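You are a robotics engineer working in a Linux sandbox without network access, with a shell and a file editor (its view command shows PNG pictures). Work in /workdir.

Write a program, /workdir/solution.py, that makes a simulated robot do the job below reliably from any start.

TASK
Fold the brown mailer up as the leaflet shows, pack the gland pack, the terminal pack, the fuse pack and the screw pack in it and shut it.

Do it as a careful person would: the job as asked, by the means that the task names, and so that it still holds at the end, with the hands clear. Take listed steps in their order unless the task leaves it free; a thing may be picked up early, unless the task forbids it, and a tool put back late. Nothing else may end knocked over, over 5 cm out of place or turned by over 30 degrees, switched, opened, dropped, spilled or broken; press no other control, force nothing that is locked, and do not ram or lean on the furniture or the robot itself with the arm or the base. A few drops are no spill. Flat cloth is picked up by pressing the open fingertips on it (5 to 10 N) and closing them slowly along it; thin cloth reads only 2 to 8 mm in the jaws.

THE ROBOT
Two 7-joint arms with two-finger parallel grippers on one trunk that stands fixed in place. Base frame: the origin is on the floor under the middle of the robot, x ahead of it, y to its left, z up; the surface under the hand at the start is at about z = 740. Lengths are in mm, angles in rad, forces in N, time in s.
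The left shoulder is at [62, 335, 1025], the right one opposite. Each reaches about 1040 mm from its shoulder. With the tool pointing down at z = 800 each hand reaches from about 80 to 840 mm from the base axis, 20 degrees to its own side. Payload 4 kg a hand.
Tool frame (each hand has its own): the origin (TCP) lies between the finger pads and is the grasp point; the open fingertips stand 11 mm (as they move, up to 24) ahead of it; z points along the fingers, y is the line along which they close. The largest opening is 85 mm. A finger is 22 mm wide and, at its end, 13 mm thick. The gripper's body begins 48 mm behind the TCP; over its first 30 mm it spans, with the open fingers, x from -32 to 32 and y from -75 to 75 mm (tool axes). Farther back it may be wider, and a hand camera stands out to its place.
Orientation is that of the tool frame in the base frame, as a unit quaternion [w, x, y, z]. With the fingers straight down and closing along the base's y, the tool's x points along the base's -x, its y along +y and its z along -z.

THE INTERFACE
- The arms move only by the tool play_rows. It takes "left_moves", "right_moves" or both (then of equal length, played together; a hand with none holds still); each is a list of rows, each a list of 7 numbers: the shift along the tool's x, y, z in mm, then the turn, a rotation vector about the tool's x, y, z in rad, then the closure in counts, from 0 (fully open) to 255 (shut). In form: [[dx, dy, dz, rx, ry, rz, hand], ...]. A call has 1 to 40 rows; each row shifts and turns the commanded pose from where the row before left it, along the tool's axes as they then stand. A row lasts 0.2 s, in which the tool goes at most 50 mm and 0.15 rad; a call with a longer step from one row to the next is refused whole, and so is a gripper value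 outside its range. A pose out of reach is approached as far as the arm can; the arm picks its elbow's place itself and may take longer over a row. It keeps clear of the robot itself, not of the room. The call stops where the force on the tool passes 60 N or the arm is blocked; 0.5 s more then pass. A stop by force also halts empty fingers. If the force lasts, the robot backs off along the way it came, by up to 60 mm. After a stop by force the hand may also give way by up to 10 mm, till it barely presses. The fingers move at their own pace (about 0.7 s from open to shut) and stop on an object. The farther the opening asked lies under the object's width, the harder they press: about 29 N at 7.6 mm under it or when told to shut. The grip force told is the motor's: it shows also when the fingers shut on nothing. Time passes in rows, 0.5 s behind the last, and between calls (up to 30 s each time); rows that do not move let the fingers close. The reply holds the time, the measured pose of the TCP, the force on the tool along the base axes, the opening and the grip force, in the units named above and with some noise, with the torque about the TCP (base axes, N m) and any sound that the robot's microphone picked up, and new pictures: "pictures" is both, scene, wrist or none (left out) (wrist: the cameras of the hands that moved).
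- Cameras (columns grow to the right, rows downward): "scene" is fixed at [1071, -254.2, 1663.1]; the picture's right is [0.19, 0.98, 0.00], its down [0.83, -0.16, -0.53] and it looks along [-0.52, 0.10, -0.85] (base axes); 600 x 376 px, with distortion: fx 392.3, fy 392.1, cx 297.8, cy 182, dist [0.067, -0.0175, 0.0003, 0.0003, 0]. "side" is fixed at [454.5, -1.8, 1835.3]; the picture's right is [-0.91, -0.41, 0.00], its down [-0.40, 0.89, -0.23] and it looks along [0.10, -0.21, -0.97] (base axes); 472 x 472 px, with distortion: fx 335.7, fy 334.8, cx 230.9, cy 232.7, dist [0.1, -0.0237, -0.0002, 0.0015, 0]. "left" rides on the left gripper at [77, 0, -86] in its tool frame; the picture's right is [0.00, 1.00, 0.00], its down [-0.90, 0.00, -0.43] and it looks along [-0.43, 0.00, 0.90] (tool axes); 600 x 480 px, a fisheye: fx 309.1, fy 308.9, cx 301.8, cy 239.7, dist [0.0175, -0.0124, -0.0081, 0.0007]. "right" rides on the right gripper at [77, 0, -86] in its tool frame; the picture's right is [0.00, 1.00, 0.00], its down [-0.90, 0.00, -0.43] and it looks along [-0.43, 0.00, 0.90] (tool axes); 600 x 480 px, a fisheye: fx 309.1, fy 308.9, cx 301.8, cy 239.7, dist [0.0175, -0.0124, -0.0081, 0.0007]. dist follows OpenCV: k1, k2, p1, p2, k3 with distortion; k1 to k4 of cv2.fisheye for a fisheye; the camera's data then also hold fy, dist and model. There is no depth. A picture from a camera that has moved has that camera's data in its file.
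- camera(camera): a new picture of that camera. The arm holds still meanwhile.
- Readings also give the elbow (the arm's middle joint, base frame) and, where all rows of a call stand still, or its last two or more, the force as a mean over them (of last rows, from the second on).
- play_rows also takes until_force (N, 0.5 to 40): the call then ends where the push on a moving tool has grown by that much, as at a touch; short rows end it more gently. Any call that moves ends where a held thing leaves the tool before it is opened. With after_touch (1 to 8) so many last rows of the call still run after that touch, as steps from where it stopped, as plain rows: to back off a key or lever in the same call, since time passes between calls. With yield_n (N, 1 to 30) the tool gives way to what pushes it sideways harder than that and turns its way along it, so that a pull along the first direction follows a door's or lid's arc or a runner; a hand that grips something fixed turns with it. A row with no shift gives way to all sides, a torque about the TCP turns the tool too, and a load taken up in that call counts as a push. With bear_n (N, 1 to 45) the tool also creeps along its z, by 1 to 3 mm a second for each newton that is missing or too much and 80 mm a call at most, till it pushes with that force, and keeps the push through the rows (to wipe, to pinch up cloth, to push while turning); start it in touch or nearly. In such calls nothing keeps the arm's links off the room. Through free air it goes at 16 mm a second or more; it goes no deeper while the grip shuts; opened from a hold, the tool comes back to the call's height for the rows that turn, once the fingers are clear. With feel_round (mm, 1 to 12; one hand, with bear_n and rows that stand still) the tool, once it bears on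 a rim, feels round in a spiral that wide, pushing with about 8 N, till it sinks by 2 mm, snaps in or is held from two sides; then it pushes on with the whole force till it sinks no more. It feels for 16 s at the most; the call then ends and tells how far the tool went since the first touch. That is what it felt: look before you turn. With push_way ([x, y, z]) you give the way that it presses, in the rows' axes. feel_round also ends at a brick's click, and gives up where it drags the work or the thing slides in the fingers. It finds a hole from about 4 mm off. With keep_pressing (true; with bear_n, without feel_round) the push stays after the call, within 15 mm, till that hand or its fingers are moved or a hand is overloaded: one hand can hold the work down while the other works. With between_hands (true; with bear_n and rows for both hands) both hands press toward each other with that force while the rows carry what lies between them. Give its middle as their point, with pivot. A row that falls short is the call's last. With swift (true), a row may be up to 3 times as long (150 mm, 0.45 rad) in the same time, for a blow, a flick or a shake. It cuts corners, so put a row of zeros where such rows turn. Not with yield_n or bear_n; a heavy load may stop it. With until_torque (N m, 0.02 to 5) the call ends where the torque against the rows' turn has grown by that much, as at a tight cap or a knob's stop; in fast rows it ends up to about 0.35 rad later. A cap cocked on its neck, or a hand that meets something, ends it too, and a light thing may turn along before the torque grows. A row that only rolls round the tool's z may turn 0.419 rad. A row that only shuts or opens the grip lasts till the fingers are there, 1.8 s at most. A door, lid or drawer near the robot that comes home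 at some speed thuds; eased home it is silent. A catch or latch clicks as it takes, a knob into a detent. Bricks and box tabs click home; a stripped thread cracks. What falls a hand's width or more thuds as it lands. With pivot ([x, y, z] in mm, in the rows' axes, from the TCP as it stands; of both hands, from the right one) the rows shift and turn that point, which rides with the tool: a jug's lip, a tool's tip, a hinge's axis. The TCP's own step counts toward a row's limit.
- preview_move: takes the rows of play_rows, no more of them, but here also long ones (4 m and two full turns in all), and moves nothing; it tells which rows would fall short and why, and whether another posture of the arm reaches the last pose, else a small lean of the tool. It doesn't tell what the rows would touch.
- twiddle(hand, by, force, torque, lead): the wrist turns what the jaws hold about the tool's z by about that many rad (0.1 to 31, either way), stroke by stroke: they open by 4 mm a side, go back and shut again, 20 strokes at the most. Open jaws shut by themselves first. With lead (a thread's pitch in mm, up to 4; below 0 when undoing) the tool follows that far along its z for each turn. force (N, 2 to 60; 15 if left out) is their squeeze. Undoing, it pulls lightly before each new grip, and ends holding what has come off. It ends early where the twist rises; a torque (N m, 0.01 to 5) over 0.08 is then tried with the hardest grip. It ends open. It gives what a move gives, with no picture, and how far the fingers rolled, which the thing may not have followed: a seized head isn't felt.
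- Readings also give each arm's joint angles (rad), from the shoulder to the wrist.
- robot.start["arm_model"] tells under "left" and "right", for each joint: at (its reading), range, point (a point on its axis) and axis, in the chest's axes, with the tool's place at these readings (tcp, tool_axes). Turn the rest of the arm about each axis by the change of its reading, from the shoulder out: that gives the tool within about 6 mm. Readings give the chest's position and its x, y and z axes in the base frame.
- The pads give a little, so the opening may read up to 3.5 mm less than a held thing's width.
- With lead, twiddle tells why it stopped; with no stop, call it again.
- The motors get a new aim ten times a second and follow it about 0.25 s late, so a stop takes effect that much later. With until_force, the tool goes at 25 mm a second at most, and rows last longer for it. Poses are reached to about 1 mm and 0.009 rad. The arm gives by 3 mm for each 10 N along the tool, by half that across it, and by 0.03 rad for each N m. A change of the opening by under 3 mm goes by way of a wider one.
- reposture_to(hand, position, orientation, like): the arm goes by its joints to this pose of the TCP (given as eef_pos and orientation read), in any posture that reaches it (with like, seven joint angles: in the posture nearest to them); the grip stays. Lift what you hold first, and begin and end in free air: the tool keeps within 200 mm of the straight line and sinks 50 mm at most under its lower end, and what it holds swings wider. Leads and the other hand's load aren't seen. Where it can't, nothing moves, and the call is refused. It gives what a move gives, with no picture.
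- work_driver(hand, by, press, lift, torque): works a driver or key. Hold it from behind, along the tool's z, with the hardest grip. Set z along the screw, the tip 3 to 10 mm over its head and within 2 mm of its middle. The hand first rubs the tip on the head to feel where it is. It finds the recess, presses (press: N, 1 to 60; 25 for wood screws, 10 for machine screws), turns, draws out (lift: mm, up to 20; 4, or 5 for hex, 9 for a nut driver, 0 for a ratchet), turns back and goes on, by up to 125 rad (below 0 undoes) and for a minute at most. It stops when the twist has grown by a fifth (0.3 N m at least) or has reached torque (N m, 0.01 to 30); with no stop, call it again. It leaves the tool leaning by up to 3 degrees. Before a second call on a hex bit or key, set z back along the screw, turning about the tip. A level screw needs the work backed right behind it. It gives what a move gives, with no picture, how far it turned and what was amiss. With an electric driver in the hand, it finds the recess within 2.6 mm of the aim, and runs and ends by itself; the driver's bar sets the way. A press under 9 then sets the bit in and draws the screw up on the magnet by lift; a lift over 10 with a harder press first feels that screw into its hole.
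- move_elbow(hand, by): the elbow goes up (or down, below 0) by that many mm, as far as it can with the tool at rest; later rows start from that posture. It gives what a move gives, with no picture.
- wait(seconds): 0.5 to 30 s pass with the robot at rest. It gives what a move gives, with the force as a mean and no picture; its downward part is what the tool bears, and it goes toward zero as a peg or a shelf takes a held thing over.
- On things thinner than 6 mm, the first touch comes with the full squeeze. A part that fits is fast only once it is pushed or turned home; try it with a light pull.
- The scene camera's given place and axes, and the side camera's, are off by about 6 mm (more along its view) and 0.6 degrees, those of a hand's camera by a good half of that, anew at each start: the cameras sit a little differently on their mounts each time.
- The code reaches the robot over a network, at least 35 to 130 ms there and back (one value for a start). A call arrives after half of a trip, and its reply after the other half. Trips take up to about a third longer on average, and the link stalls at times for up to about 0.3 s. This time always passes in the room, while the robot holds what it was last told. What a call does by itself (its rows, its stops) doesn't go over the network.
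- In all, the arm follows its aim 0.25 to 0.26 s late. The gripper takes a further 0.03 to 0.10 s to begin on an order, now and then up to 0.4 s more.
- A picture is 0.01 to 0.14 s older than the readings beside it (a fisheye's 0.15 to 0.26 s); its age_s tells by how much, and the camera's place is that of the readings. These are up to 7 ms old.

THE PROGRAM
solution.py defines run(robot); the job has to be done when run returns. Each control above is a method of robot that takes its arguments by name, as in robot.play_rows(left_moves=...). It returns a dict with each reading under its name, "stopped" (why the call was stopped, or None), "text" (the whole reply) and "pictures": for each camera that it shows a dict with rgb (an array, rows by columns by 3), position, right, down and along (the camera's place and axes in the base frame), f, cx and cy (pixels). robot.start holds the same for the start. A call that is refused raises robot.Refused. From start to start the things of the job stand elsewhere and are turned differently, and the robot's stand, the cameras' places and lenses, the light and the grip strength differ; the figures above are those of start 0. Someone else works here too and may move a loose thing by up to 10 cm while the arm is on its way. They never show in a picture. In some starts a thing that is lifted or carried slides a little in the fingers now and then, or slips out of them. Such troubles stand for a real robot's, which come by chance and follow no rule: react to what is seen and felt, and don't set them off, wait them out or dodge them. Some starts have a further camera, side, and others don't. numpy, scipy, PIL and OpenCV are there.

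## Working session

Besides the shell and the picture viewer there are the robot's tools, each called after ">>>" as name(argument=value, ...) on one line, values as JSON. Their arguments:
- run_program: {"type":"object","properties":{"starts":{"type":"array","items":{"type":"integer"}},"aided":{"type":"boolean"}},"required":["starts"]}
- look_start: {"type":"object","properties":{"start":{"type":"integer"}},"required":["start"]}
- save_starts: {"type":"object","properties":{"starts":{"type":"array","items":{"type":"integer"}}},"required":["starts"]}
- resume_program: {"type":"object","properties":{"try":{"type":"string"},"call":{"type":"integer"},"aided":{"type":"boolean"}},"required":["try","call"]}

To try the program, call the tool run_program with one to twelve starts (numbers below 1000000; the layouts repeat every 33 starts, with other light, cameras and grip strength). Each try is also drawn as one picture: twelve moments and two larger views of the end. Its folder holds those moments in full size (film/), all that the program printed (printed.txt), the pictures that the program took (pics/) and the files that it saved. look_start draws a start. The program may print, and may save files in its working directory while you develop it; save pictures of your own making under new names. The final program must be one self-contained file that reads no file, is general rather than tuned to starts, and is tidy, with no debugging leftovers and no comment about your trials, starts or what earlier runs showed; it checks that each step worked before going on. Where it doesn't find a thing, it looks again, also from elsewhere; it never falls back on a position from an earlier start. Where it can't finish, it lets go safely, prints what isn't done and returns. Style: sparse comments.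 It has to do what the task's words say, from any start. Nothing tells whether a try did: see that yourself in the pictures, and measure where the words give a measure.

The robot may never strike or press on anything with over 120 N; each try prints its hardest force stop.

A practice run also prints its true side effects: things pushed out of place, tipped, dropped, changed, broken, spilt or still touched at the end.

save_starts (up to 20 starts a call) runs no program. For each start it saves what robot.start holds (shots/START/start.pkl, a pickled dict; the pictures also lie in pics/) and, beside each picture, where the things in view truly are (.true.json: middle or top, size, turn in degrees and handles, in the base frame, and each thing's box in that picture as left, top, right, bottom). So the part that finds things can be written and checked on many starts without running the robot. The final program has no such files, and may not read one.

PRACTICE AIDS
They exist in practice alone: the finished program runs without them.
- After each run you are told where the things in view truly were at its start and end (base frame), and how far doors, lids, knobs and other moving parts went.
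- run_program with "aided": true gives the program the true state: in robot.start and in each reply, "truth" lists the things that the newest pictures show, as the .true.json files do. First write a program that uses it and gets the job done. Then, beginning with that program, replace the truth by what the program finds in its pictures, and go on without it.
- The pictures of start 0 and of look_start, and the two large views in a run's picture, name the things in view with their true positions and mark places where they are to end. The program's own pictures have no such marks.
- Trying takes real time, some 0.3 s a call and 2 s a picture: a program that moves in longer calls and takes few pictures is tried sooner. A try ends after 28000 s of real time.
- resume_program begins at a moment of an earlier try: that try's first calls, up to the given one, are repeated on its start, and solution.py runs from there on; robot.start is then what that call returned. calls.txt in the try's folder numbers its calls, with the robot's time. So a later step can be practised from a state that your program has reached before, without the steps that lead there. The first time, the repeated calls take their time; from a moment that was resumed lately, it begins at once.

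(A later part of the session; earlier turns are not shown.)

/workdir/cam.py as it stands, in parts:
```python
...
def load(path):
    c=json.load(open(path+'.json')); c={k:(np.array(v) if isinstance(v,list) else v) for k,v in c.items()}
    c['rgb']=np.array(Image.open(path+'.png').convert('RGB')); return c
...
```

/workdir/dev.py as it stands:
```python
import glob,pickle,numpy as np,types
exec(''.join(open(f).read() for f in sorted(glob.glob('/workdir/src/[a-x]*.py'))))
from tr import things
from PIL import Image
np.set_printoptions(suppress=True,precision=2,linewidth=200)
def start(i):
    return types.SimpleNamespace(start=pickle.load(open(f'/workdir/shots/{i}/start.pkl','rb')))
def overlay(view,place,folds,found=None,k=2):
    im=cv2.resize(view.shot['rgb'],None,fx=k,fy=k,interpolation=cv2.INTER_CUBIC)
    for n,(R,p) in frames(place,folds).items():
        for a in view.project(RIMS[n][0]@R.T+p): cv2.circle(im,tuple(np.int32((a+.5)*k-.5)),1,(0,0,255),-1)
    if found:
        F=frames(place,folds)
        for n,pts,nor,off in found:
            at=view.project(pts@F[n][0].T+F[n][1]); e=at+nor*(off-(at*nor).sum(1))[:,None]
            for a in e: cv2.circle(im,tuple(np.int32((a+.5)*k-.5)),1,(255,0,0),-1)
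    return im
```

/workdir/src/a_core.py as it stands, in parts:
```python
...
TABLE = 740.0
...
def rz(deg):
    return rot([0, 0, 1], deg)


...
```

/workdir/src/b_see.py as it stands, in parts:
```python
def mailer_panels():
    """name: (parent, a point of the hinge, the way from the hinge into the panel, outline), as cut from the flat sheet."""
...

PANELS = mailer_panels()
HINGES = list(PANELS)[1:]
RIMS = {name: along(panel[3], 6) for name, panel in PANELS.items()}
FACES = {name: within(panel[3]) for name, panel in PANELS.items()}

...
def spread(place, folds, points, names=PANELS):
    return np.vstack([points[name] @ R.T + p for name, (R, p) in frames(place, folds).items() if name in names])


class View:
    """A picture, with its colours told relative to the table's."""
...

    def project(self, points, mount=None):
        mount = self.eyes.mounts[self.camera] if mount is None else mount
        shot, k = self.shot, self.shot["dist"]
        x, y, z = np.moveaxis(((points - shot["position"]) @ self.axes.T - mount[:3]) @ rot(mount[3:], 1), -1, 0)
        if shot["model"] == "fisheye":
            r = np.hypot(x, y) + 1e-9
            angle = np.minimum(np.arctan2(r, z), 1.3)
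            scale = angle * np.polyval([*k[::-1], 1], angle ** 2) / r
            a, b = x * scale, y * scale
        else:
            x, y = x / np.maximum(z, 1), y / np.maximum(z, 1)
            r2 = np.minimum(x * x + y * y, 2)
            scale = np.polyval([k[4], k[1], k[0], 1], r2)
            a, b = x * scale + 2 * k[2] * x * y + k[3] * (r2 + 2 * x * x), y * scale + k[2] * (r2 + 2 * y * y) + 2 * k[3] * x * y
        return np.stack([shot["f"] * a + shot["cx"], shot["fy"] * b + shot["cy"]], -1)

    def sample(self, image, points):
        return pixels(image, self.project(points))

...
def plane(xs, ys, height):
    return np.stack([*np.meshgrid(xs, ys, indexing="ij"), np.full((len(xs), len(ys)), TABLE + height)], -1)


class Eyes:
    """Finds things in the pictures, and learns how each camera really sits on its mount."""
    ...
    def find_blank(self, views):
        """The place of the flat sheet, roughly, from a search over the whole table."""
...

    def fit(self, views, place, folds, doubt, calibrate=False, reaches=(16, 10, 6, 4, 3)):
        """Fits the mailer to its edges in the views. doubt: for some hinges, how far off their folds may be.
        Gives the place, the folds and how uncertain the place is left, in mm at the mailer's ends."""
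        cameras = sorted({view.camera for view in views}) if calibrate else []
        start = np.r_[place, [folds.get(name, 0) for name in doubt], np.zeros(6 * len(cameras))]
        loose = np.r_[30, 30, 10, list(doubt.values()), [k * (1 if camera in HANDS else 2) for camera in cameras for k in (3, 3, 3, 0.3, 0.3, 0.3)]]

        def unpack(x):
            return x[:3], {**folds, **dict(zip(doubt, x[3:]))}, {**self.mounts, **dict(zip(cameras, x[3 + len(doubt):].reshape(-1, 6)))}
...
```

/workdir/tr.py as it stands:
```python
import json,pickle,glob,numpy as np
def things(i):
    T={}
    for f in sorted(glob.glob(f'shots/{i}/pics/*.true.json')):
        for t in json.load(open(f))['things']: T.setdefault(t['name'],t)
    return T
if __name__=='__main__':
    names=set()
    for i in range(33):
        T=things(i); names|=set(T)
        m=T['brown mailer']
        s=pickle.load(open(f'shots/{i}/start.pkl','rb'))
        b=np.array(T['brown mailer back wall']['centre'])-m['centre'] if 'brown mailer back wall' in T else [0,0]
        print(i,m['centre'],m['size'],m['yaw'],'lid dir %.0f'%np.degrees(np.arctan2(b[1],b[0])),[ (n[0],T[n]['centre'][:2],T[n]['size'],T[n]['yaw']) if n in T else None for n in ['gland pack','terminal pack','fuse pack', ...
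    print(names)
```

View /workdir/start0/pics/000_scene.png

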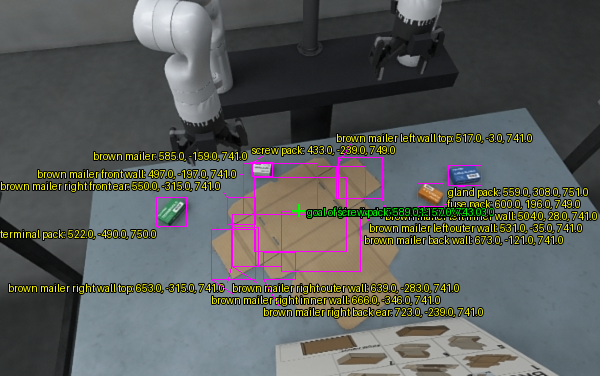

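```bash
cd /workdir; python3 -c "
from PIL import Image
ims=[Image.open(f'runs/060_start{s}/pics/{n}.png') for s in (2,6) for n in ('002_left','010_right')]
W=Image.new('RGB',(1200,960))
for i,im in enumerate(ims): W.paste(im,((i%2)*600,(i//2)*480))
W.save('v/a.png')
"; cat runs/060_start6/printed.txt; python3 - <<'E'
import sys; sys.path.insert(0,'/workdir')
from tr import things
for i in range(33):
    T=things(i); m=T['brown mailer']
    o=[k for k in T if not k.startswith('brown') and not k.endswith('pack')]
    print(i,m['centre'],m['yaw'],m.get('tilt'),[(n[0],*T[n]['centre'][:2],T[n]['yaw']) for n in ['gland pack','terminal pack','fuse pack','screw pack'] if n in T],o)
E
```

```text
-- survey
[607.1 106.1 234.6] [611.0, 115.0, 743.0] -126.0 u0.7 0.29 [array([-1.1, -0.2, -6.1,  0.1, -0.7,  0.3]), array([-1.5, -0.4, -0.3,  0.1, -0.4,  0. ])] [-0.016, -0.41] 11.3
0 [585.0, -159.0, 741.0] -67.0 0 [('g', 559.0, 308.0, 89.0), ('t', 522.0, -490.0, 139.0), ('f', 600.0, 196.0, -138.0), ('s', 433.0, -239.0, -107.0)] []
1 [579.0, -134.0, 742.0] 13.0 0 [('g', 462.0, 239.0, 145.0), ('t', 451.0, -379.0, -73.0), ('f', 423.0, 353.0, -137.0), ('s', 493.0, -502.0, 114.0)] []
2 [541.0, -36.0, 743.0] -50.0 1 [('g', 467.0, 319.0, 54.0), ('t', 358.0, -182.0, 171.0), ('f', 311.0, 215.0, 128.0), ('s', 524.0, -334.0, 159.0)] []
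3 [646.0, 28.0, 741.0] 69.0 0 [('g', 510.0, 339.0, -74.0), ('t', 452.0, -148.0, 82.0), ('f', 432.0, 310.0, -66.0), ('s', 481.0, -269.0, 9.0)] []
4 [447.0, -103.0, 741.0] -80.0 0 [('g', 641.0, 131.0, -51.0), ('t', 382.0, -388.0, 152.0), ('f', 430.0, 293.0, -156.0), ('s', 456.0, -466.0, 152.0)] []
5 [401.0, 80.0, 741.0] -132.0 0 [('g', 339.0, 385.0, -131.0), ('t', 413.0, -201.0, -128.0), ('f', 608.0, 317.0, -156.0), ('s', 324.0, -257.0, 115.0)] []
6 [611.0, 115.0, 743.0] -126.0 1 [('g', 426.0, 230.0, -89.0), ('t', 630.0, -135.0, -121.0), ('f', 439.0, 482.0, -76.0), ('s', 445.0, -126.0, 70.0)] []
7 [611.0, 54.0, 741.0] -167.0 0 [('g', 623.0, 310.0, 133.0), ('t', 722.0, -318.0, -117.0), ('f', 467.0, 366.0, -96.0), ('s', 492.0, -277.0, 134.0)] []
8 [496.0, 71.0, 741.0] -30.0 0 [('g', 365.0, 359.0, 35.0), ('t', 297.0, -158.0, -53.0), ('f', 286.0, 269.0, -122.0), ('s', 324.0, -265.0, 94.0)] []
9 [628.0, -124.0, 741.0] 1.0 0 [('g', 591.0, 229.0, -167.0), ('t', 682.0, -316.0, -59.0), ('f', 401.0, 215.0, -62.0), ('s', 423.0, -269.0, 91.0)] []
10 [531.0, 24.0, 741.0] -125.0 0 [('g', 375.0, 332.0, -137.0), ('t', 415.0, -233.0, 164.0), ('f', 391.0, 203.0, 92.0), ('s', 544.0, -428.0, 12.0)] []
11 [353.0, -39.0, 741.0] -86.0 0 [('g', 514.0, 294.0, -42.0), ('t', 503.0, -305.0, -57.0), ('f', 317.0, 282.0, 132.0), ('s', 300.0, -326.0, 117.0)] []
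12 [388.0, 57.0, 741.0] -110.0 0 [('g', 621.0, 342.0, -73.0), ('t', 609.0, -407.0, -72.0), ('f', 446.0, 399.0, 80.0), ('s', 591.0, -272.0, 170.0)] []
13 [675.0, 100.0, 741.0] 97.0 0 [('g', 732.0, 377.0, -51.0), ('t', 564.0, -339.0, 5.0), ('f', 528.0, 341.0, -80.0), ('s', 600.0, -181.0, -57.0)] []
14 [437.0, -38.0, 741.0] -96.0 0 [('g', 496.0, 247.0, 35.0), ('t', 546.0, -385.0, 39.0), ('f', 529.0, 384.0, -34.0), ('s', 570.0, -290.0, -126.0)] []
15 [584.0, -179.0, 741.0] 39.0 0 [('g', 524.0, 319.0, -113.0), ('t', 451.0, -450.0, 124.0), ('f', 686.0, 201.0, 5.0), ('s', 563.0, -421.0, -121.0)] []
16 [599.0, -20.0, 741.0] 4.0 0 [('g', 636.0, 352.0, 162.0), ('t', 600.0, -247.0, -162.0), ('f', 436.0, 231.0, 123.0), ('s', 569.0, -397.0, -37.0)] []
17 [562.0, -2.0, 742.0] -53.0 0 [('g', 401.0, 307.0, 3.0), ('t', 396.0, -143.0, 79.0), ('f', 494.0, 343.0, -98.0), ('s', 502.0, -322.0, 42.0)] []
18 [500.0, -7.0, 742.0] 18.0 0 [('g', 507.0, 345.0, -37.0), ('t', 372.0, -362.0, -13.0), ('f', 477.0, 480.0, 174.0), ('s', 580.0, -378.0, 27.0)] []
19 [617.0, 48.0, 741.0] -171.0 0 [('g', 437.0, 203.0, -121.0), ('t', 394.0, -380.0, -118.0), ('f', 479.0, 381.0, 57.0), ('s', 378.0, -232.0, 174.0)] []
20 [437.0, -33.0, 741.0] -69.0 0 [('g', 513.0, 200.0, 32.0), ('t', 401.0, -300.0, 8.0), ('f', 315.0, 366.0, -2.0), ('s', 636.0, -440.0, -120.0)] []
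21 [487.0, 82.0, 741.0] -56.0 0 [('g', 460.0, 370.0, 17.0), ('t', 675.0, -175.0, 4.0), ('f', 561.0, 390.0, -65.0), ('s', 429.0, -153.0, -43.0)] []
22 [423.0, 16.0, 741.0] -110.0 0 [('g', 342.0, 359.0, -87.0), ('t', 543.0, -368.0, 92.0), ('f', 624.0, 241.0, 141.0), ('s', 328.0, -343.0, 17.0)] []
23 [520.0, -58.0, 742.0] -71.0 0 [('g', 565.0, 323.0, 124.0), ('t', 465.0, -302.0, 41.0), ('f', 510.0, 239.0, -21.0), ('s', 619.0, -413.0, -49.0)] []
24 [421.0, 114.0, 741.0] -113.0 0 [('g', 644.0, 291.0, 93.0), ('t', 488.0, -200.0, 173.0), ('f', 363.0, 377.0, 2.0), ('s', 406.0, -235.0, -96.0)] []
25 [541.0, -91.0, 741.0] 130.0 0 [('g', 456.0, 442.0, -25.0), ('t', 706.0, -339.0, 22.0), ('f', 513.0, 212.0, 57.0), ('s', 516.0, -394.0, -123.0)] []
26 [559.0, -3.0, 741.0] -87.0 0 [('g', 658.0, 256.0, 76.0), ('t', 720.0, -285.0, 37.0), ('f', 457.0, 219.0, 143.0), ('s', 498.0, -364.0, 169.0)] []
27 [547.0, -57.0, 743.0] -90.0 1 [('g', 604.0, 294.0, 175.0), ('t', 488.0, -362.0, -124.0), ('f', 445.0, 258.0, 66.0), ('s', 406.0, -283.0, -104.0)] []
28 [580.0, -213.0, 741.0] -112.0 0 [('g', 395.0, 201.0, 164.0), ('t', 368.0, -247.0, 45.0), ('f', 465.0, 38.0, 68.0), ('s', 345.0, -162.0, 96.0)] []
29 [459.0, -112.0, 741.0] -116.0 0 [('g', 624.0, 220.0, 60.0), ('t', 470.0, -451.0, 80.0), ('f', 514.0, 272.0, -58.0), ('s', 376.0, -399.0, -139.0)] []
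30 [580.0, -104.0, 742.0] -107.0 0 [('g', 351.0, 262.0, 119.0), ('t', 586.0, -457.0, -147.0), ('f', 495.0, 255.0, 150.0), ('s', 395.0, 32.0, -33.0)] []
31 [574.0, 14.0, 741.0] -127.0 0 [('g', 589.0, 244.0, -168.0), ('t', 640.0, -319.0, 57.0), ('f', 479.0, 359.0, -130.0), ('s', 403.0, -239.0, 13.0)] []
32 [607.0, -107.0, 741.0] 144.0 0 [('g', 526.0, 218.0, 72.0), ('t', 755.0, -335.0, -36.0), ('f', 655.0, 141.0, 129.0), ('s', 709.0, -462.0, 140.0)] []
```

View /workdir/v/a.png

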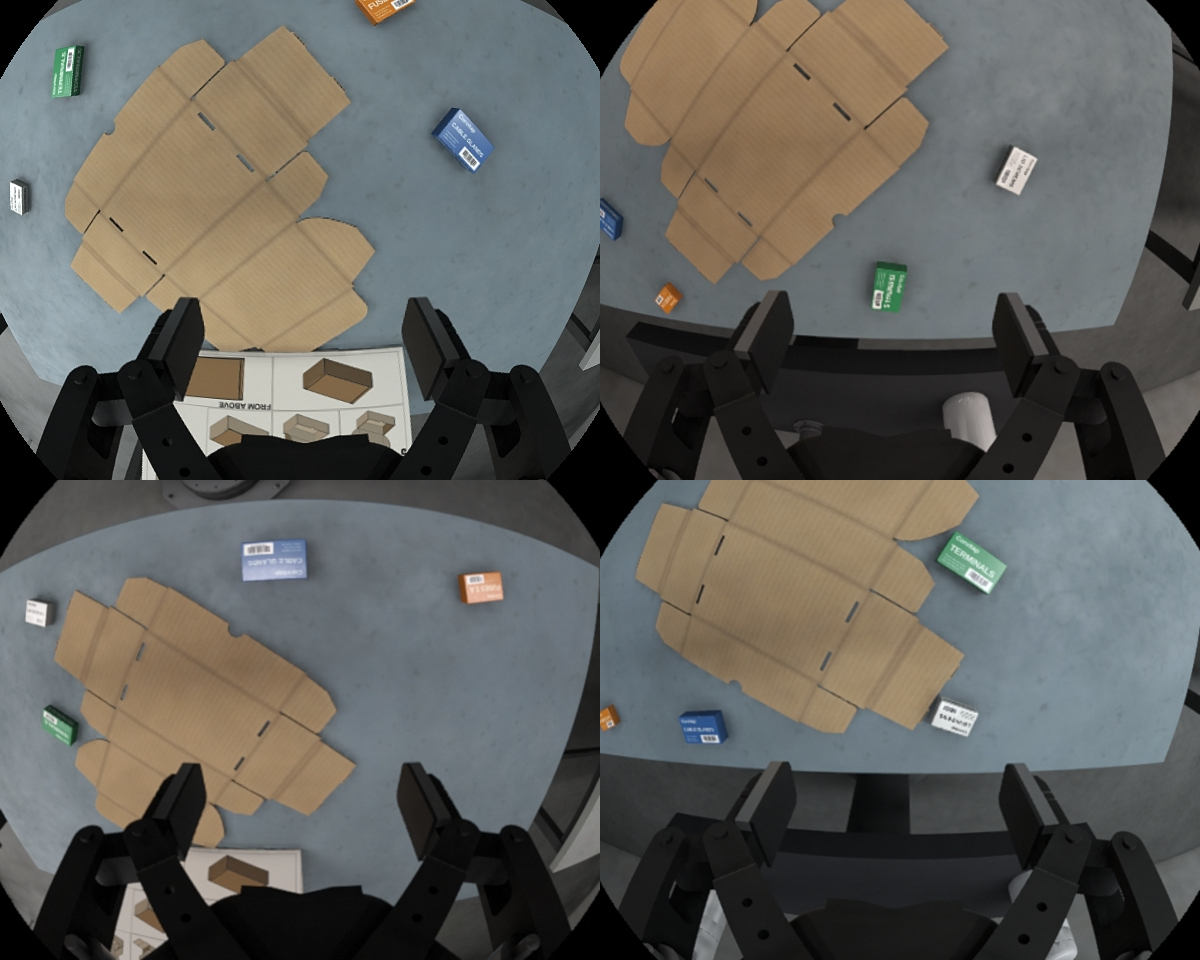

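```bash
cd /workdir; cat cam.py | head -30; cat runs/060_start6/pics/002_left.json; cat >> dev.py <<'E'
import json,os
def shot(path):
    d=json.load(open(path+'.json')); d['rgb']=np.array(Image.open(path+'.png').convert('RGB')); return d
def replay(run):
    d=glob.glob('/workdir/runs/%s*'%run)[0]+'/pics/'
    names=sorted(os.path.basename(f)[:-4] for f in glob.glob(d+'*.png'))
    pics={n[4:]:shot(d+n) for n in names if n.startswith('000')}
    eyes=Eyes(types.SimpleNamespace(start={'pictures':{k:pics[k] for k in ('scene','side','left','right') if k in pics}}))
    return eyes,{n:(lambda n=n:View(n[4:],shot(d+n),eyes)) for n in names if not n.startswith('000')}
E
python3 - <<'E'
from dev import *
s=start(0).start['pictures']['left']; print({k:(type(v).__name__) for k,v in s.items()})
E
```

```text
import json,numpy as np,cv2
from PIL import Image
def load(path):
    c=json.load(open(path+'.json')); c={k:(np.array(v) if isinstance(v,list) else v) for k,v in c.items()}
    c['rgb']=np.array(Image.open(path+'.png').convert('RGB')); return c
def project(c,P):
    P=np.asarray(P,float)-c['position']
    x,y,z=P@c['right'],P@c['down'],P@c['along']
    k=c['dist']
    if c['model']=='fisheye':
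        r=np.hypot(x,y)+1e-9; t=np.arctan2(r,z); t2=t*t
        s=t*(1+t2*(k[0]+t2*(k[1]+t2*(k[2]+t2*k[3]))))/r
        a,b=x*s,y*s
    else:
        x,y=x/z,y/z; r2=x*x+y*y; s=1+r2*(k[0]+r2*(k[1]+r2*k[4]))
        a=x*s+2*k[2]*x*y+k[3]*(r2+2*x*x); b=y*s+k[2]*(r2+2*y*y)+2*k[3]*x*y
    return np.stack([c['f']*a+c['cx'],c['fy']*b+c['cy']],-1)
def ortho(c,o,ex,ey,xs,ys):
    X,Y=np.meshgrid(xs,ys); P=np.asarray(o)+X[...,None]*np.asarray(ex)+Y[...,None]*np.asarray(ey)
    m=project(c,P).astype(np.float32)
    return cv2.remap(c['rgb'],m[...,0],m[...,1],cv2.INTER_CUBIC)
def grid(im,xs,ys,step=10):
    im=im.copy(); o=im.copy()
    for v in range(int(np.ceil(min(xs)/step))*step,int(max(xs)),step):
        i=int(np.argmin(abs(xs-v))); cv2.line(o,(i,0),(i,im.shape[0]),(0,255,255) if v%50 else (255,0,0),1)
        if v%20==0: cv2.putText(im,str(v),(i-10,12),0,.4,(255,255,0)); cv2.putText(o,str(v),(i-10,12),0,.4,(255,255,0))
    for v in range(int(np.ceil(min(ys)/step))*step,int(max(ys)),step):
        i=int(np.argmin(abs(ys-v))); cv2.line(o,(0,i),(im.shape[1],i),(0,255,255) if v%50 else (255,0,0),1)
        if v%20==0: cv2.putText(im,str(v),(2,i+4),0,.4,(255,255,0)); cv2.putText(o,str(v),(2,i+4),0,.4,(255,255,0))
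    return cv2.addWeighted(im,.75,o,.25,0)
{"position": [454.7, 260.7, 1096.6], "right": [0.0008, 1.0, 0.0012], "down": [0.9029, -0.0013, 0.4299], "along": [0.4299, 0.0008, -0.9029], "f": 309.1, "cx": 301.8, "cy": 239.7, "fy": 308.9, "dist": [0.0175, -0.0124, -0.0081, 0.0007], "model": "fisheye", "age_s": 0.199}{'position': 'ndarray', 'right': 'ndarray', 'down': 'ndarray', 'along': 'ndarray', 'f': 'float', 'cx': 'float', 'cy': 'float', 'fy': 'float', 'dist': 'ndarray', 'model': 'str', 'age_s': 'float', 'rgb': 'ndarray'}
```

```bash
cd /workdir; sed -i "s/d=json.load(open(path+'.json')); d\['rgb'\]/d={k:(np.array(v) if isinstance(v,list) else v) for k,v in json.load(open(path+'.json')).items()}; d['rgb']/" dev.py
cat > t9.py <<'E'
from dev import *
xs,ys=np.arange(100,1250,5),np.arange(-900,900,5)
out=[]
for s in (2,6,9,11,28,32):
    eyes,V=replay('060_start%d'%s if s!=2 else '060_start2/')
    views=[f() for f in V.values()]+eyes.first
    P=plane(xs,ys,0)
    bare=sum(v.sample(v.bare,P)>0.5 for v in views); card=sum(v.sample(v.card,P)>.5 for v in views)
    im=np.uint8(np.dstack([np.clip(card*70,0,255),np.clip(bare*70,0,255),0*bare]))
    im[(xs%100==0)]|=np.uint8([0,0,150]); im[:,ys%100==0]|=np.uint8([0,0,150])
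    out.append(im)
Image.fromarray(np.vstack([np.hstack(out[:3]),np.hstack(out[3:])])).save('v/a.png')
E
python3 t9.py
```

```text
Traceback (most recent call last):
  File "/workdir/t9.py", line 10, in <module>
    im[(xs%100==0)]|=np.uint8([0,0,150]); im[:,ys%100==0]|=np.uint8([0,0,150])
    ~~^^^^^^^^^^^^^
IndexError: boolean index did not match indexed array along axis 0; size of axis is 1 but size of corresponding boolean axis is 230
```

View /workdir/v/a.png

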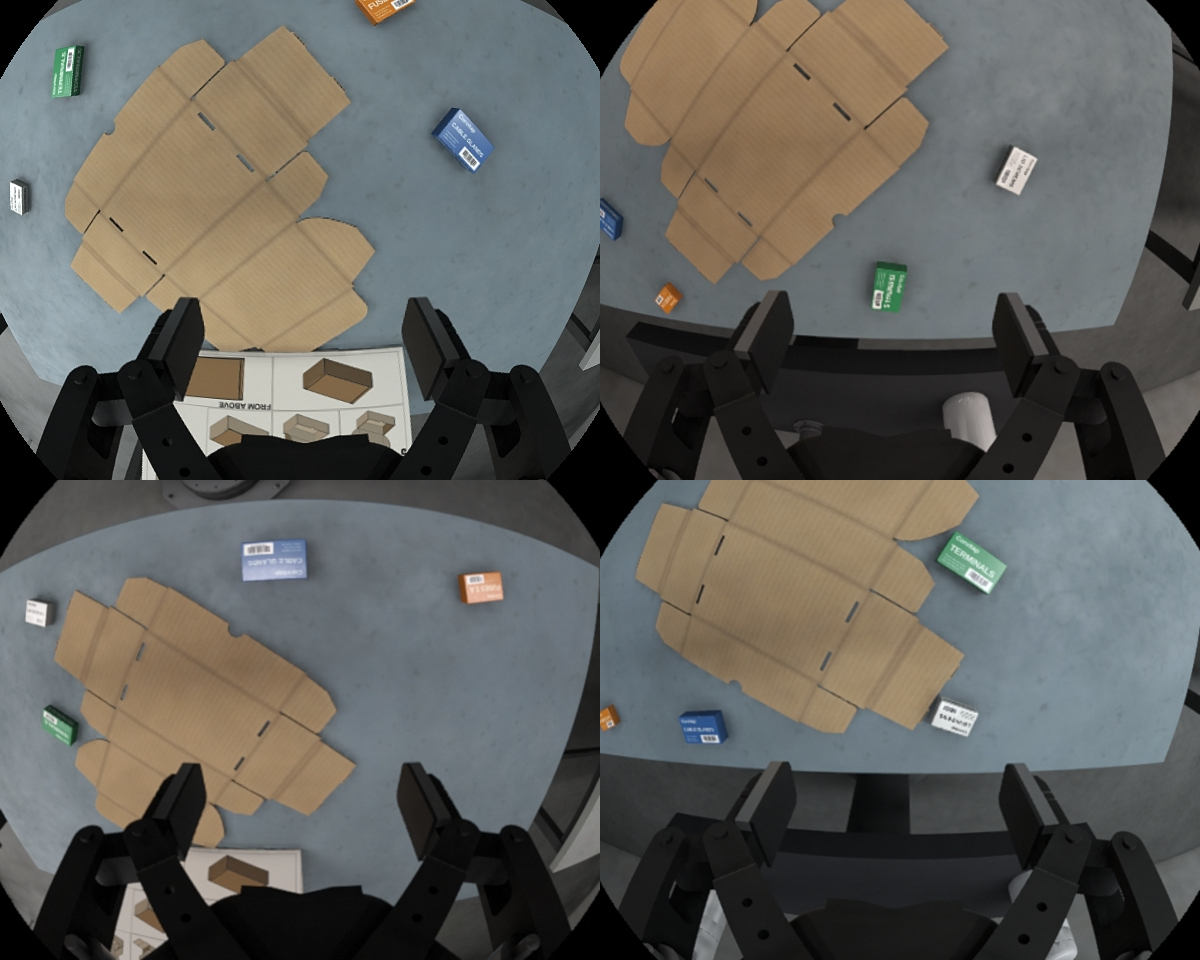

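```bash
cd /workdir; sed -i "s#glob.glob('/workdir/runs/%s\*'%run)\[0\]+'/pics/'#'/workdir/runs/%s/pics/'%run#" dev.py; sed -i "s#replay('060_start%d'%s if s!=2 else '060_start2/')#replay('060_start%d'%s)#" t9.py; python3 t9.py && echo ok
```

```text
ok
```

View /workdir/v/a.png

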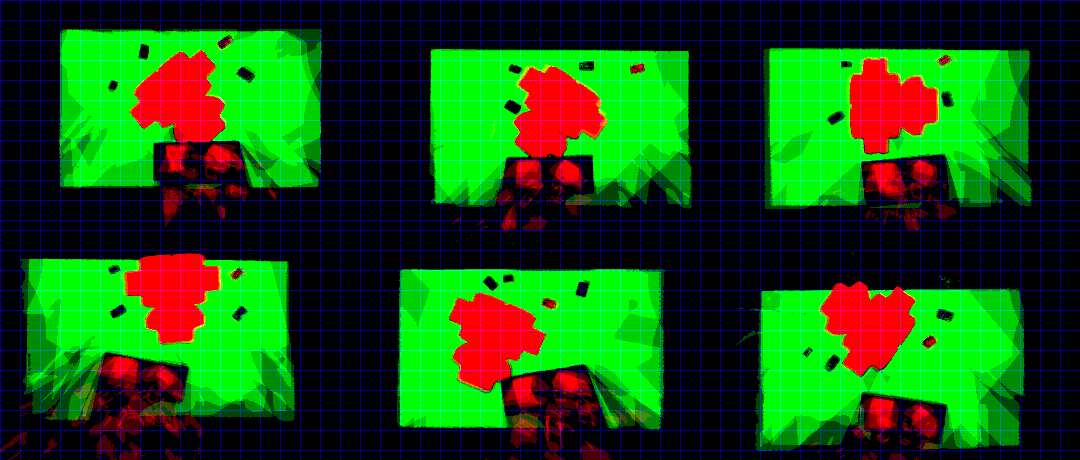

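```bash
cd /workdir; python3 - <<'E'
import re
s=open('src/b_see.py').read()
s=s.replace('''PANELS = mailer_panels()
''','''PANELS = mailer_panels()
PACKS = {"terminal pack": (68, 40, 20), "gland pack": (70, 44, 22), "fuse pack": (56, 36, 18), "screw pack": (50, 34, 18)}
CORNERS = np.array([(x, y, z) for x in (-0.5, 0.5) for y in (-0.5, 0.5) for z in (0, 1)])
''')
s=s.replace('''    def project(self, points, mount=None):''','''    def coloured(self, pack):
        warm, green, light = self.warm, self.green, self.light
        return {"terminal pack": (green > 0.07) & (warm < 0.3) & (light > -1.6),
                "gland pack": (warm + 2 * green < -0.17) & (warm < 0) & (light > -1.6),
                "fuse pack": ((warm > 0.85) | (warm / 2 - green > 0.34) | (warm > 0.25) & (light > 0.33)) & (warm > 0.25) & (light > -1),
                "screw pack": (abs(warm - 0.14) < 0.11) & (abs(green) < 0.05) & (light > 0.2)}[pack]

    def project(self, points, mount=None):''')
s=s.replace('''    def fit(self, views, place, folds, doubt''','''    def find_room(self, views, blank):
        """The table's near edge, its sides, and the x at which the leaflet's stand begins."""
        cell = 5
        xs, ys = np.arange(100, 1100, cell), np.arange(-900, 900, cell)
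        clear = np.uint8(sum(view.sample(view.bare, plane(xs, ys, 0)) for view in views) > 0.7)
        rows = np.flatnonzero(clear[:, abs(ys) < 500].mean(1) > 0.25)
        columns = np.flatnonzero(clear[rows[0]:rows[0] + 60].mean(0) > 0.4)
        for name in PANELS:
            outline = (spread(blank, {}, {name: RIMS[name][0]}, [name])[:, :2] - (xs[0], ys[0])) / cell
            cv2.fillPoly(clear, [np.int32(outline[:, ::-1])], 1)
        taken = cv2.morphologyEx(1 - clear, cv2.MORPH_OPEN, np.ones((3, 3)))
        taken = taken & cv2.dilate(cv2.erode(taken, np.ones((21, 21))), np.ones((41, 41)))
        taken = taken[:, abs(ys) < 400].any(1) & (xs > xs[rows[0]] + 250)
        return xs[rows[0]], ys[columns[[0, -1]]], xs[taken].min(initial=xs[-1])

    def spot_pack(self, views, pack, others=()):
        """Where the views agree on a small patch of the pack's colour, and in how many it shows."""
        cell = 4
        xs, ys = np.arange(200, 950, cell), np.arange(-750, 750, cell)
        points, radius = plane(xs, ys, PACKS[pack][2] - 3), cell * np.hypot(*np.mgrid[-15:16, -15:16])
        middle, ring = (np.float32(part) / part.sum() for part in (radius < 17, (radius > 48) & (radius < 60)))
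        score = 0
        for view in views:
            colour, ground = view.sample(view.coloured(pack), points), view.sample(view.bare | view.card, points)
            around = cv2.filter2D(ground, -1, ring)
            score = score + cv2.filter2D(colour, -1, middle) * around ** 2 - 0.5 * cv2.filter2D(view.sample(view.bare, points), -1, middle)
        for other in others:
            score[np.hypot(points[..., 0] - other[0], points[..., 1] - other[1]) < 34] = 0
        best = np.unravel_index(score.argmax(), score.shape)
        return points[best][:2], score[best]

    def fit_pack(self, view, pack, near):
        """Fits the pack's outline to one close view. Gives its place and the share of its area that disagrees."""
        middle = np.int32(view.project(np.array([*near, TABLE + 10])))
        window = np.s_[max(middle[1] - 110, 0):middle[1] + 110, max(middle[0] - 110, 0):middle[0] + 110]
        seen = np.float32(view.coloured(pack) | ~(view.bare | view.card))[window]

        def outline(place):
            corners = view.project(CORNERS * PACKS[pack] @ rz(place[2]).T + (*place[:2], TABLE)) - (window[1].start, window[0].start)
            hull = cv2.convexHull(np.int32(corners * 16))
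            return cv2.fillConvexPoly(np.zeros(seen.shape, np.uint8), hull, 255, cv2.LINE_AA, 4) / 255

        def misfit(place):
            drawn = outline(place)
            rim = cv2.dilate(drawn, np.ones((9, 9))) - drawn
            return ((drawn * (1 - seen)).sum() + (rim * seen).sum()) / (drawn.sum() + 1)

        place = min((np.r_[near, yaw] for yaw in range(0, 180, 15)), key=misfit)
        for size in (6, 6, 3, 3, 1.5, 1.5, 0.7, 0.7, 0.3):
            for step in np.diag([size, size, 2 * size]):
                place = min((place, place + step, place - step), key=misfit)
        return place, misfit(place)

    def fit(self, views, place, folds, doubt''')
open('src/b_see.py','w').write(s)
s=open('src/d_pack.py').read()
s=s.replace('PACKS','SLOTS')
open('src/d_pack.py','w').write(s)
E
cat > t9.py <<'E'
from dev import *
import time
def packs(eyes,views,T):
    found=[];o=[]
    for n in PACKS:
        p,sc=eyes.spot_pack(views,n,found); found.append(p)
        o.append('%s %3.0f/%.2f'%(n[0],np.linalg.norm(p-T[n]['centre'][:2]),sc))
    return '  '.join(o)
for s in (2,6,9,11,28,32):
    eyes,V=replay('060_start%d'%s)
    views=[f() for f in V.values()]+eyes.first
    t=time.time(); b=eyes.find_blank(views)
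    print(s,eyes.find_room(views,b),packs(eyes,views,things(s)),'%.1f'%(time.time()-t))
for s in range(33):
    eyes=Eyes(start(s)); print(s,len(eyes.first),packs(eyes,eyes.first,things(s)),end='\n' if s%2 else ' | ')
E
python3 t9.py
```

```text
2 (np.int64(245), array([-600,  705]), np.int64(800)) t  11/6.76  g   9/4.56  f  16/4.72  s   0/5.59 2.4
6 (np.int64(345), array([-550,  740]), np.int64(870)) t  14/5.44  g  10/5.12  f   8/3.23  s   8/5.95 2.4
9 (np.int64(340), array([-680,  640]), np.int64(875)) t   6/5.98  g  11/4.89  f  14/3.99  s   5/6.33 2.3
11 (np.int64(245), array([-785,  540]), np.int64(715)) t  11/5.68  g   6/4.53  f  14/4.53  s   9/3.48 2.2
28 (np.int64(295), array([-705,  610]), np.int64(775)) t   9/5.47  g   9/4.69  f   9/6.36  s   4/3.68 2.3
32 (np.int64(395), array([-705,  615]), np.int64(920)) t  11/5.10  g   7/3.95  f  11/3.88  s   4/2.82 2.3
0 4 t  10/1.91  g   6/2.10  f   8/2.67  s   4/3.33 | 1 4 t  10/3.25  g   8/2.72  f   9/2.05  s   3/2.92
2 4 t  11/3.75  g   5/2.55  f  16/2.49  s   0/2.42 | 3 4 t  11/3.00  g   9/1.99  f   9/2.48  s   1/1.97
4 4 t   3/1.53  g   6/1.66  f   7/2.72  s   6/2.50 | 5 4 t   9/2.50  g  15/2.41  f   7/3.10  s   4/2.51
6 4 t   2/2.39  g  20/2.22  f   9/1.58  s   8/2.57 | 7 4 t   8/2.58  g  16/2.47  f   4/1.50  s   9/2.40
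8 4 t   5/2.32  g  14/2.68  f   6/1.59  s   4/2.90 | 9 4 t   6/2.85  g  11/2.77  f  11/2.32  s   9/3.48
10 4 t   9/2.15  g   5/3.31  f   5/3.64  s   4/2.54 | 11 4 t   3/2.94  g   2/2.54  f  14/2.18  s  13/2.23
12 4 t   4/2.17  g   9/2.28  f   5/2.78  s   2/2.96 | 13 4 t   6/1.84  g   5/3.11  f  10/2.61  s   9/2.22
14 4 t  10/2.16  g   8/2.44  f  11/2.71  s   4/2.64 | 15 4 t   5/2.81  g   8/2.29  f   6/2.10  s   9/2.98
16 4 t   5/3.10  g  18/1.64  f  24/1.27  s 392/2.08 | 17 4 t   3/3.00  g   9/1.74  f   9/1.74  s   2/2.41
18 4 t   9/2.82  g   9/1.83  f   8/2.35  s   4/1.63 | 19 4 t   8/2.03  g  17/2.36  f  13/2.74  s   3/2.94
20 4 t  11/1.85  g  11/2.42  f   3/1.59  s 232/2.15 | 21 4 t   9/2.65  g   6/1.40  f   7/1.80  s   1/3.35
22 4 t   7/3.19  g   4/1.91  f   8/3.83  s   3/2.74 | 23 4 t   9/2.42  g   9/2.37  f   6/2.99  s   3/2.05
24 4 t  12/2.28  g   5/3.38  f   6/2.46  s 473/1.89 | 25 4 t   5/3.17  g   9/2.05  f   8/2.65  s   4/2.41
26 4 t   8/3.70  g   3/3.37  f   7/2.42  s   6/2.36 | 27 4 t   9/2.32  g   9/2.49  f  15/2.19  s   5/2.60
28 4 t   9/3.24  g  11/2.28  f   9/3.06  s   4/2.45 | 29 4 t  11/2.24  g   8/2.59  f   8/1.70  s   8/3.44
30 4 t   8/2.17  g  26/2.19  f  10/3.51  s   2/3.65 | 31 4 t  18/1.61  g  11/2.16  f   6/2.51  s   6/2.35
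32 4 t   9/3.07  g  10/1.78  f   8/1.33  s   4/1.92 | 
```

```bash
cd /workdir; cat > t10.py <<'E'
from dev import *
out=[]
for s in (16,20,24,30):
    eyes=Eyes(start(s)); T=things(s); row=[]
    for n in ('gland pack','fuse pack'):
      for v in eyes.first:
        c=T[n]['centre']; P=plane(c[0]+np.arange(-60,60),c[1]+np.arange(-60,60),19)
        im=np.uint8(v.sample(v.shot['rgb'],P)); m=np.uint8(255*np.dstack([v.sample(v.coloured(k),P) for k in ('screw pack',n)]+[v.sample(v.bare,P)]))
        row.append(np.vstack([im,m[::2]]))
    out.append(np.hstack(row))
Image.fromarray(np.vstack(out)).save('v/a.png')
E
python3 t10.py
```

```text
(no output)
```

View /workdir/v/a.png

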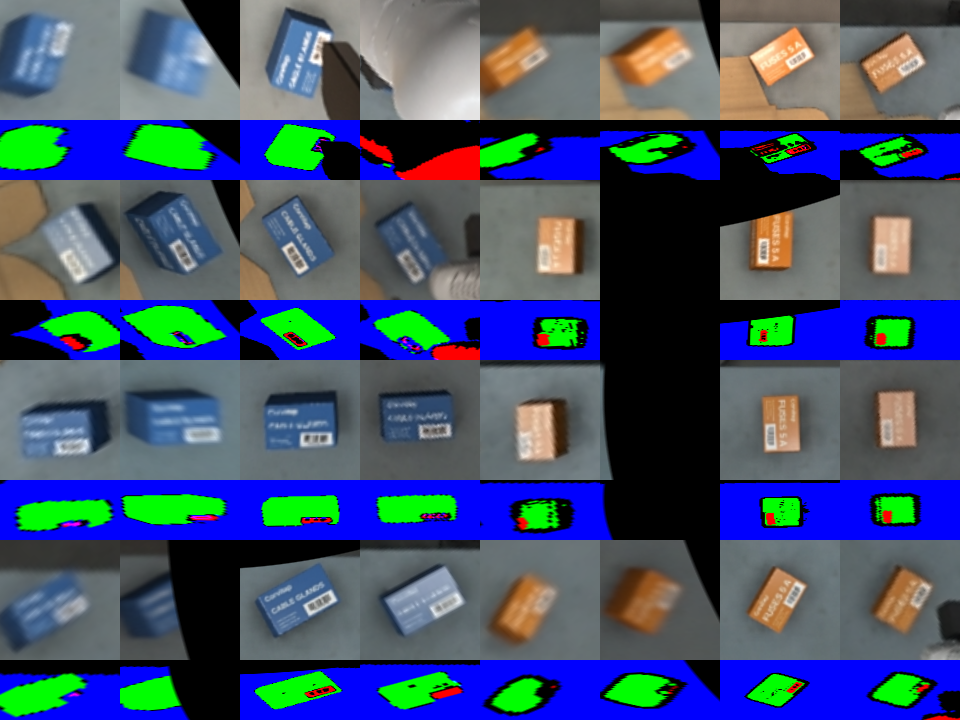

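```bash
cd /workdir; cat > t10.py <<'E'
from dev import *
out=[]
for s in (16,20,24):
    eyes=Eyes(start(s)); T=things(s); row=[]
    c0,sc=eyes.spot_pack(eyes.first,'screw pack'); print(c0,sc)
    for c in (c0,T['screw pack']['centre']):
      for v in eyes.first:
        P=plane(c[0]+np.arange(-60,60),c[1]+np.arange(-60,60),19)
        im=np.uint8(v.sample(v.shot['rgb'],P)); m=np.uint8(255*np.dstack([v.sample(v.coloured('screw pack'),P),v.sample(v.card,P),v.sample(v.bare,P)]))
        row.append(np.vstack([im,m[::2]]))
    out.append(np.hstack(row))
Image.fromarray(np.vstack(out)).save('v/a.png')
E
python3 t10.py
```

```text
[ 948. -298.] 2.0758448
[ 756. -242.] 2.1479032
[ 872. -154.] 1.8865074
```

View /workdir/v/a.png

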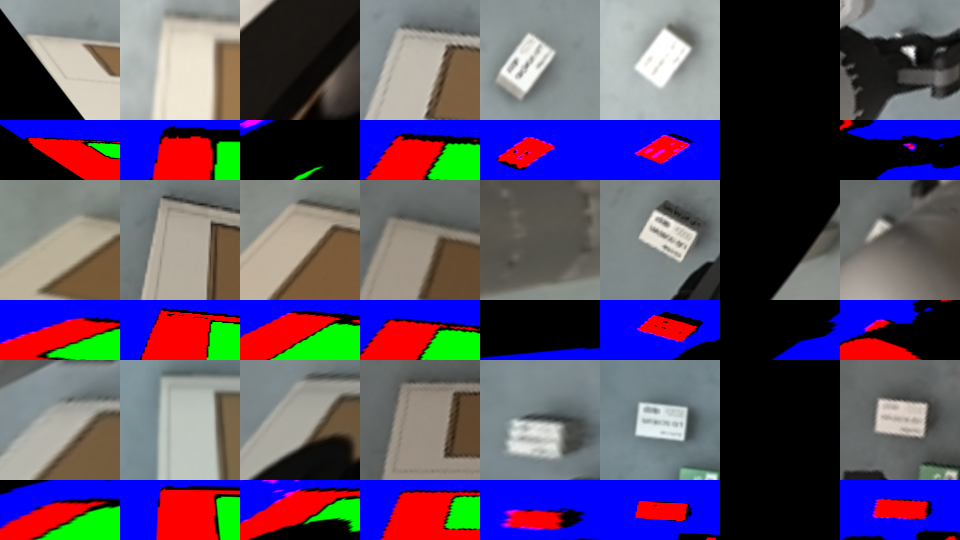

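```bash
cd /workdir; python3 - <<'E'
s=open('src/b_see.py').read()
s=s.replace('''            around = cv2.filter2D(ground, -1, ring)
''','''            around = np.maximum(cv2.filter2D(ground - 2 * colour, -1, ring), 0)
''').replace("(radius < 17, (radius > 48) & (radius < 60))","(radius < 22, (radius > 48) & (radius < 60))")
s=s.replace("view.sample(view.bare, points), -1, middle)","view.sample(view.bare, points) * (1 - colour), -1, middle)")
open('src/b_see.py','w').write(s)
E
python3 t9.py | cut -c1-140 | awk 'NR<=6 || /[0-9][0-9][0-9]\// || /\/0\./ || / [2-9][0-9]\//'
```

```text
2 (np.int64(245), array([-600,  705]), np.int64(800)) t   6/6.06  g   7/4.02  f  13/4.02  s   0/4.81 2.6
6 (np.int64(345), array([-550,  740]), np.int64(870)) t   9/4.52  g   7/4.35  f   4/2.70  s   8/4.82 2.7
9 (np.int64(340), array([-680,  640]), np.int64(875)) t   6/4.82  g   7/4.00  f   9/3.45  s   5/5.32 2.5
11 (np.int64(245), array([-785,  540]), np.int64(715)) t   8/4.25  g   4/4.27  f  11/3.85  s   9/2.78 2.6
28 (np.int64(295), array([-705,  610]), np.int64(775)) t   5/4.94  g   9/3.84  f   4/5.66  s   4/3.11 2.5
32 (np.int64(395), array([-705,  615]), np.int64(920)) t   9/3.98  g   6/3.20  f   7/3.81  s   4/2.37 2.6
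16 4 t   7/2.41  g  18/0.90  f  19/0.89  s 392/1.88 | 17 4 t   1/2.37  g   5/1.17  f  10/1.52  s   2/1.97
20 4 t   6/1.37  g  11/1.87  f   1/1.36  s   4/0.63 | 21 4 t   9/2.15  g   8/1.19  f   3/1.65  s   1/2.92
```

```bash
cd /workdir; for r in 041 044 046 049 054 059; do echo "== $r"; awk '/except Trouble as e:/{f=1;getline;next} f' runs/${r}_start13/solution.py | grep -v '^MODEL\|^RESUME\|^STOP\|^$' | cut -c1-330; done
```

```text
== 041
SIDES=(1,)
STAGES=[('back',lambda f:(locate(f),f.back_wall(160))),('ears1',lambda f:(f.free_flap(-1),locate(f),f.hold_front(-1),f.ears(1,160))),
('side1',lambda f:(f.prop_back(1),f.free_back(1),f.side_wall(1))),('lock',lambda f:(f.lock_side(1)))]
== 044
SIDES=(1,)
def top(f):
    s=1; locate(f)
    f.go(s,f.pose(s,(98,0,90),az=OUT)+(SHUT,),hold=3)
    f.go(s,f.pose(s,(98,0,72),az=OUT))
    for F in (3,6,10,15,22,30):
        f.go(s,f.pose(s,(98,0,67),az=OUT,push=(0,0,-F)),step=2,hold=2); f.show('F%d'%F)
    f.go(s,f.pose(s,(98,0,100),az=OUT)); f.show('up')
    f.arms.wait(3); f.show('w')
STAGES=[('top',top)]
== 046
SIDES=(-1,)
def park(f):
    a=f.arms; f.free_front(-1); f.go(1,f.pose(1,(170,-40,130),az=OUT,lean=15))
    a.last=a.robot.camera(camera='scene') if 0 else a.last
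    pick(a,'right','screw pack',519,-251,-5); a.wait(1); f.show('held'); put(a,'right','screw pack',630,-440,0); f.show('parked')
def probe(f):
    f.free_front(1); f.go(1,f.pose(1,(200,-40,130),az=OUT,lean=15)); locate(f); s=-1
    for w,u in ((75,41),(75,25),(75,15),(60,44),(60,30)):
        f.go(s,f.pose(s,(u,0,85),of=(0,0,tip(w)))+(counts(w),),f.pose(s,(u,0,35),of=(0,0,tip(w))))
        f.go(s,f.pose(s,(u,0,4),of=(0,0,tip(w))),step=8,hold=2); print(w,u,f.where(s,(0,0,tip(w))),f.felt(s))
        f.go(s,f.pose(s,(u,0,85),of=(0,0,tip(w))))
STAGES=[('park',park),('ears2',lambda f:(locate(f),f.hold_front(1),f.ears(-1,160))),
('side2',lambda f:(f.prop_back(-1),f.free_back(-1),f.side_wall(-1))),('lock',lambda f:(f.lock_side(-1))),('probe',probe)]
== 049
SIDES=(1,-1)
AT={'gland pack':(732,377,-51),'terminal pack':(564,-339,5),'fuse pack':(528,341,-80),'screw pack':(631,-438,-90)}
def packs(f):
    a=f.arms; locate(f); f.go(-1,f.pose(-1,(250,-40,110)))
    for n in PACKS:
        pick(a,HAND[PACKS[n][1]],n,*AT[n]); stow(f,n)
    a.last=a.robot.camera(camera='scene'); print([(t['name'],t['centre'],t['yaw']) for t in a.last['truth'] if 'pack' in t['name']])
def wings(f):
    locate(f); f.both(lambda s:[f.pose(s,(190,0,230),az=OUT,lean=12)]); f.arms.raise_elbows(); f.wings()
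STAGES=[('packs',packs),('wings',wings),('tuck',lambda f:(locate(f),f.tuck(1)))]
== 054
SIDES=(1,-1)
HIDE=('FE','BE','IW','OW','WT')
def wings(f):
    locate(f); f.both(lambda s:[f.pose(s,(190,0,230),az=OUT,lean=12)]); f.arms.raise_elbows(); f.wings()
def lower(f):
    f.lower_lid(1); f.peek('','left')
def tuck(f):
    f.tuck(1)
STAGES=[('wings',wings),('lower',lower),('tuck',tuck)]
== 059
SIDES=(1,-1)
HIDE=('FE','BE','IW','OW','WT')
def tuck(f):
    f.show('start'); f.go(-1,f.on_side(-1,force=36),step=4); locate(f)
    f.tuck(1)
STAGES=[('tuck',tuck),('in',lambda f:f.tuck_in(1)),('press',lambda f:f.press_lid(1))]
```

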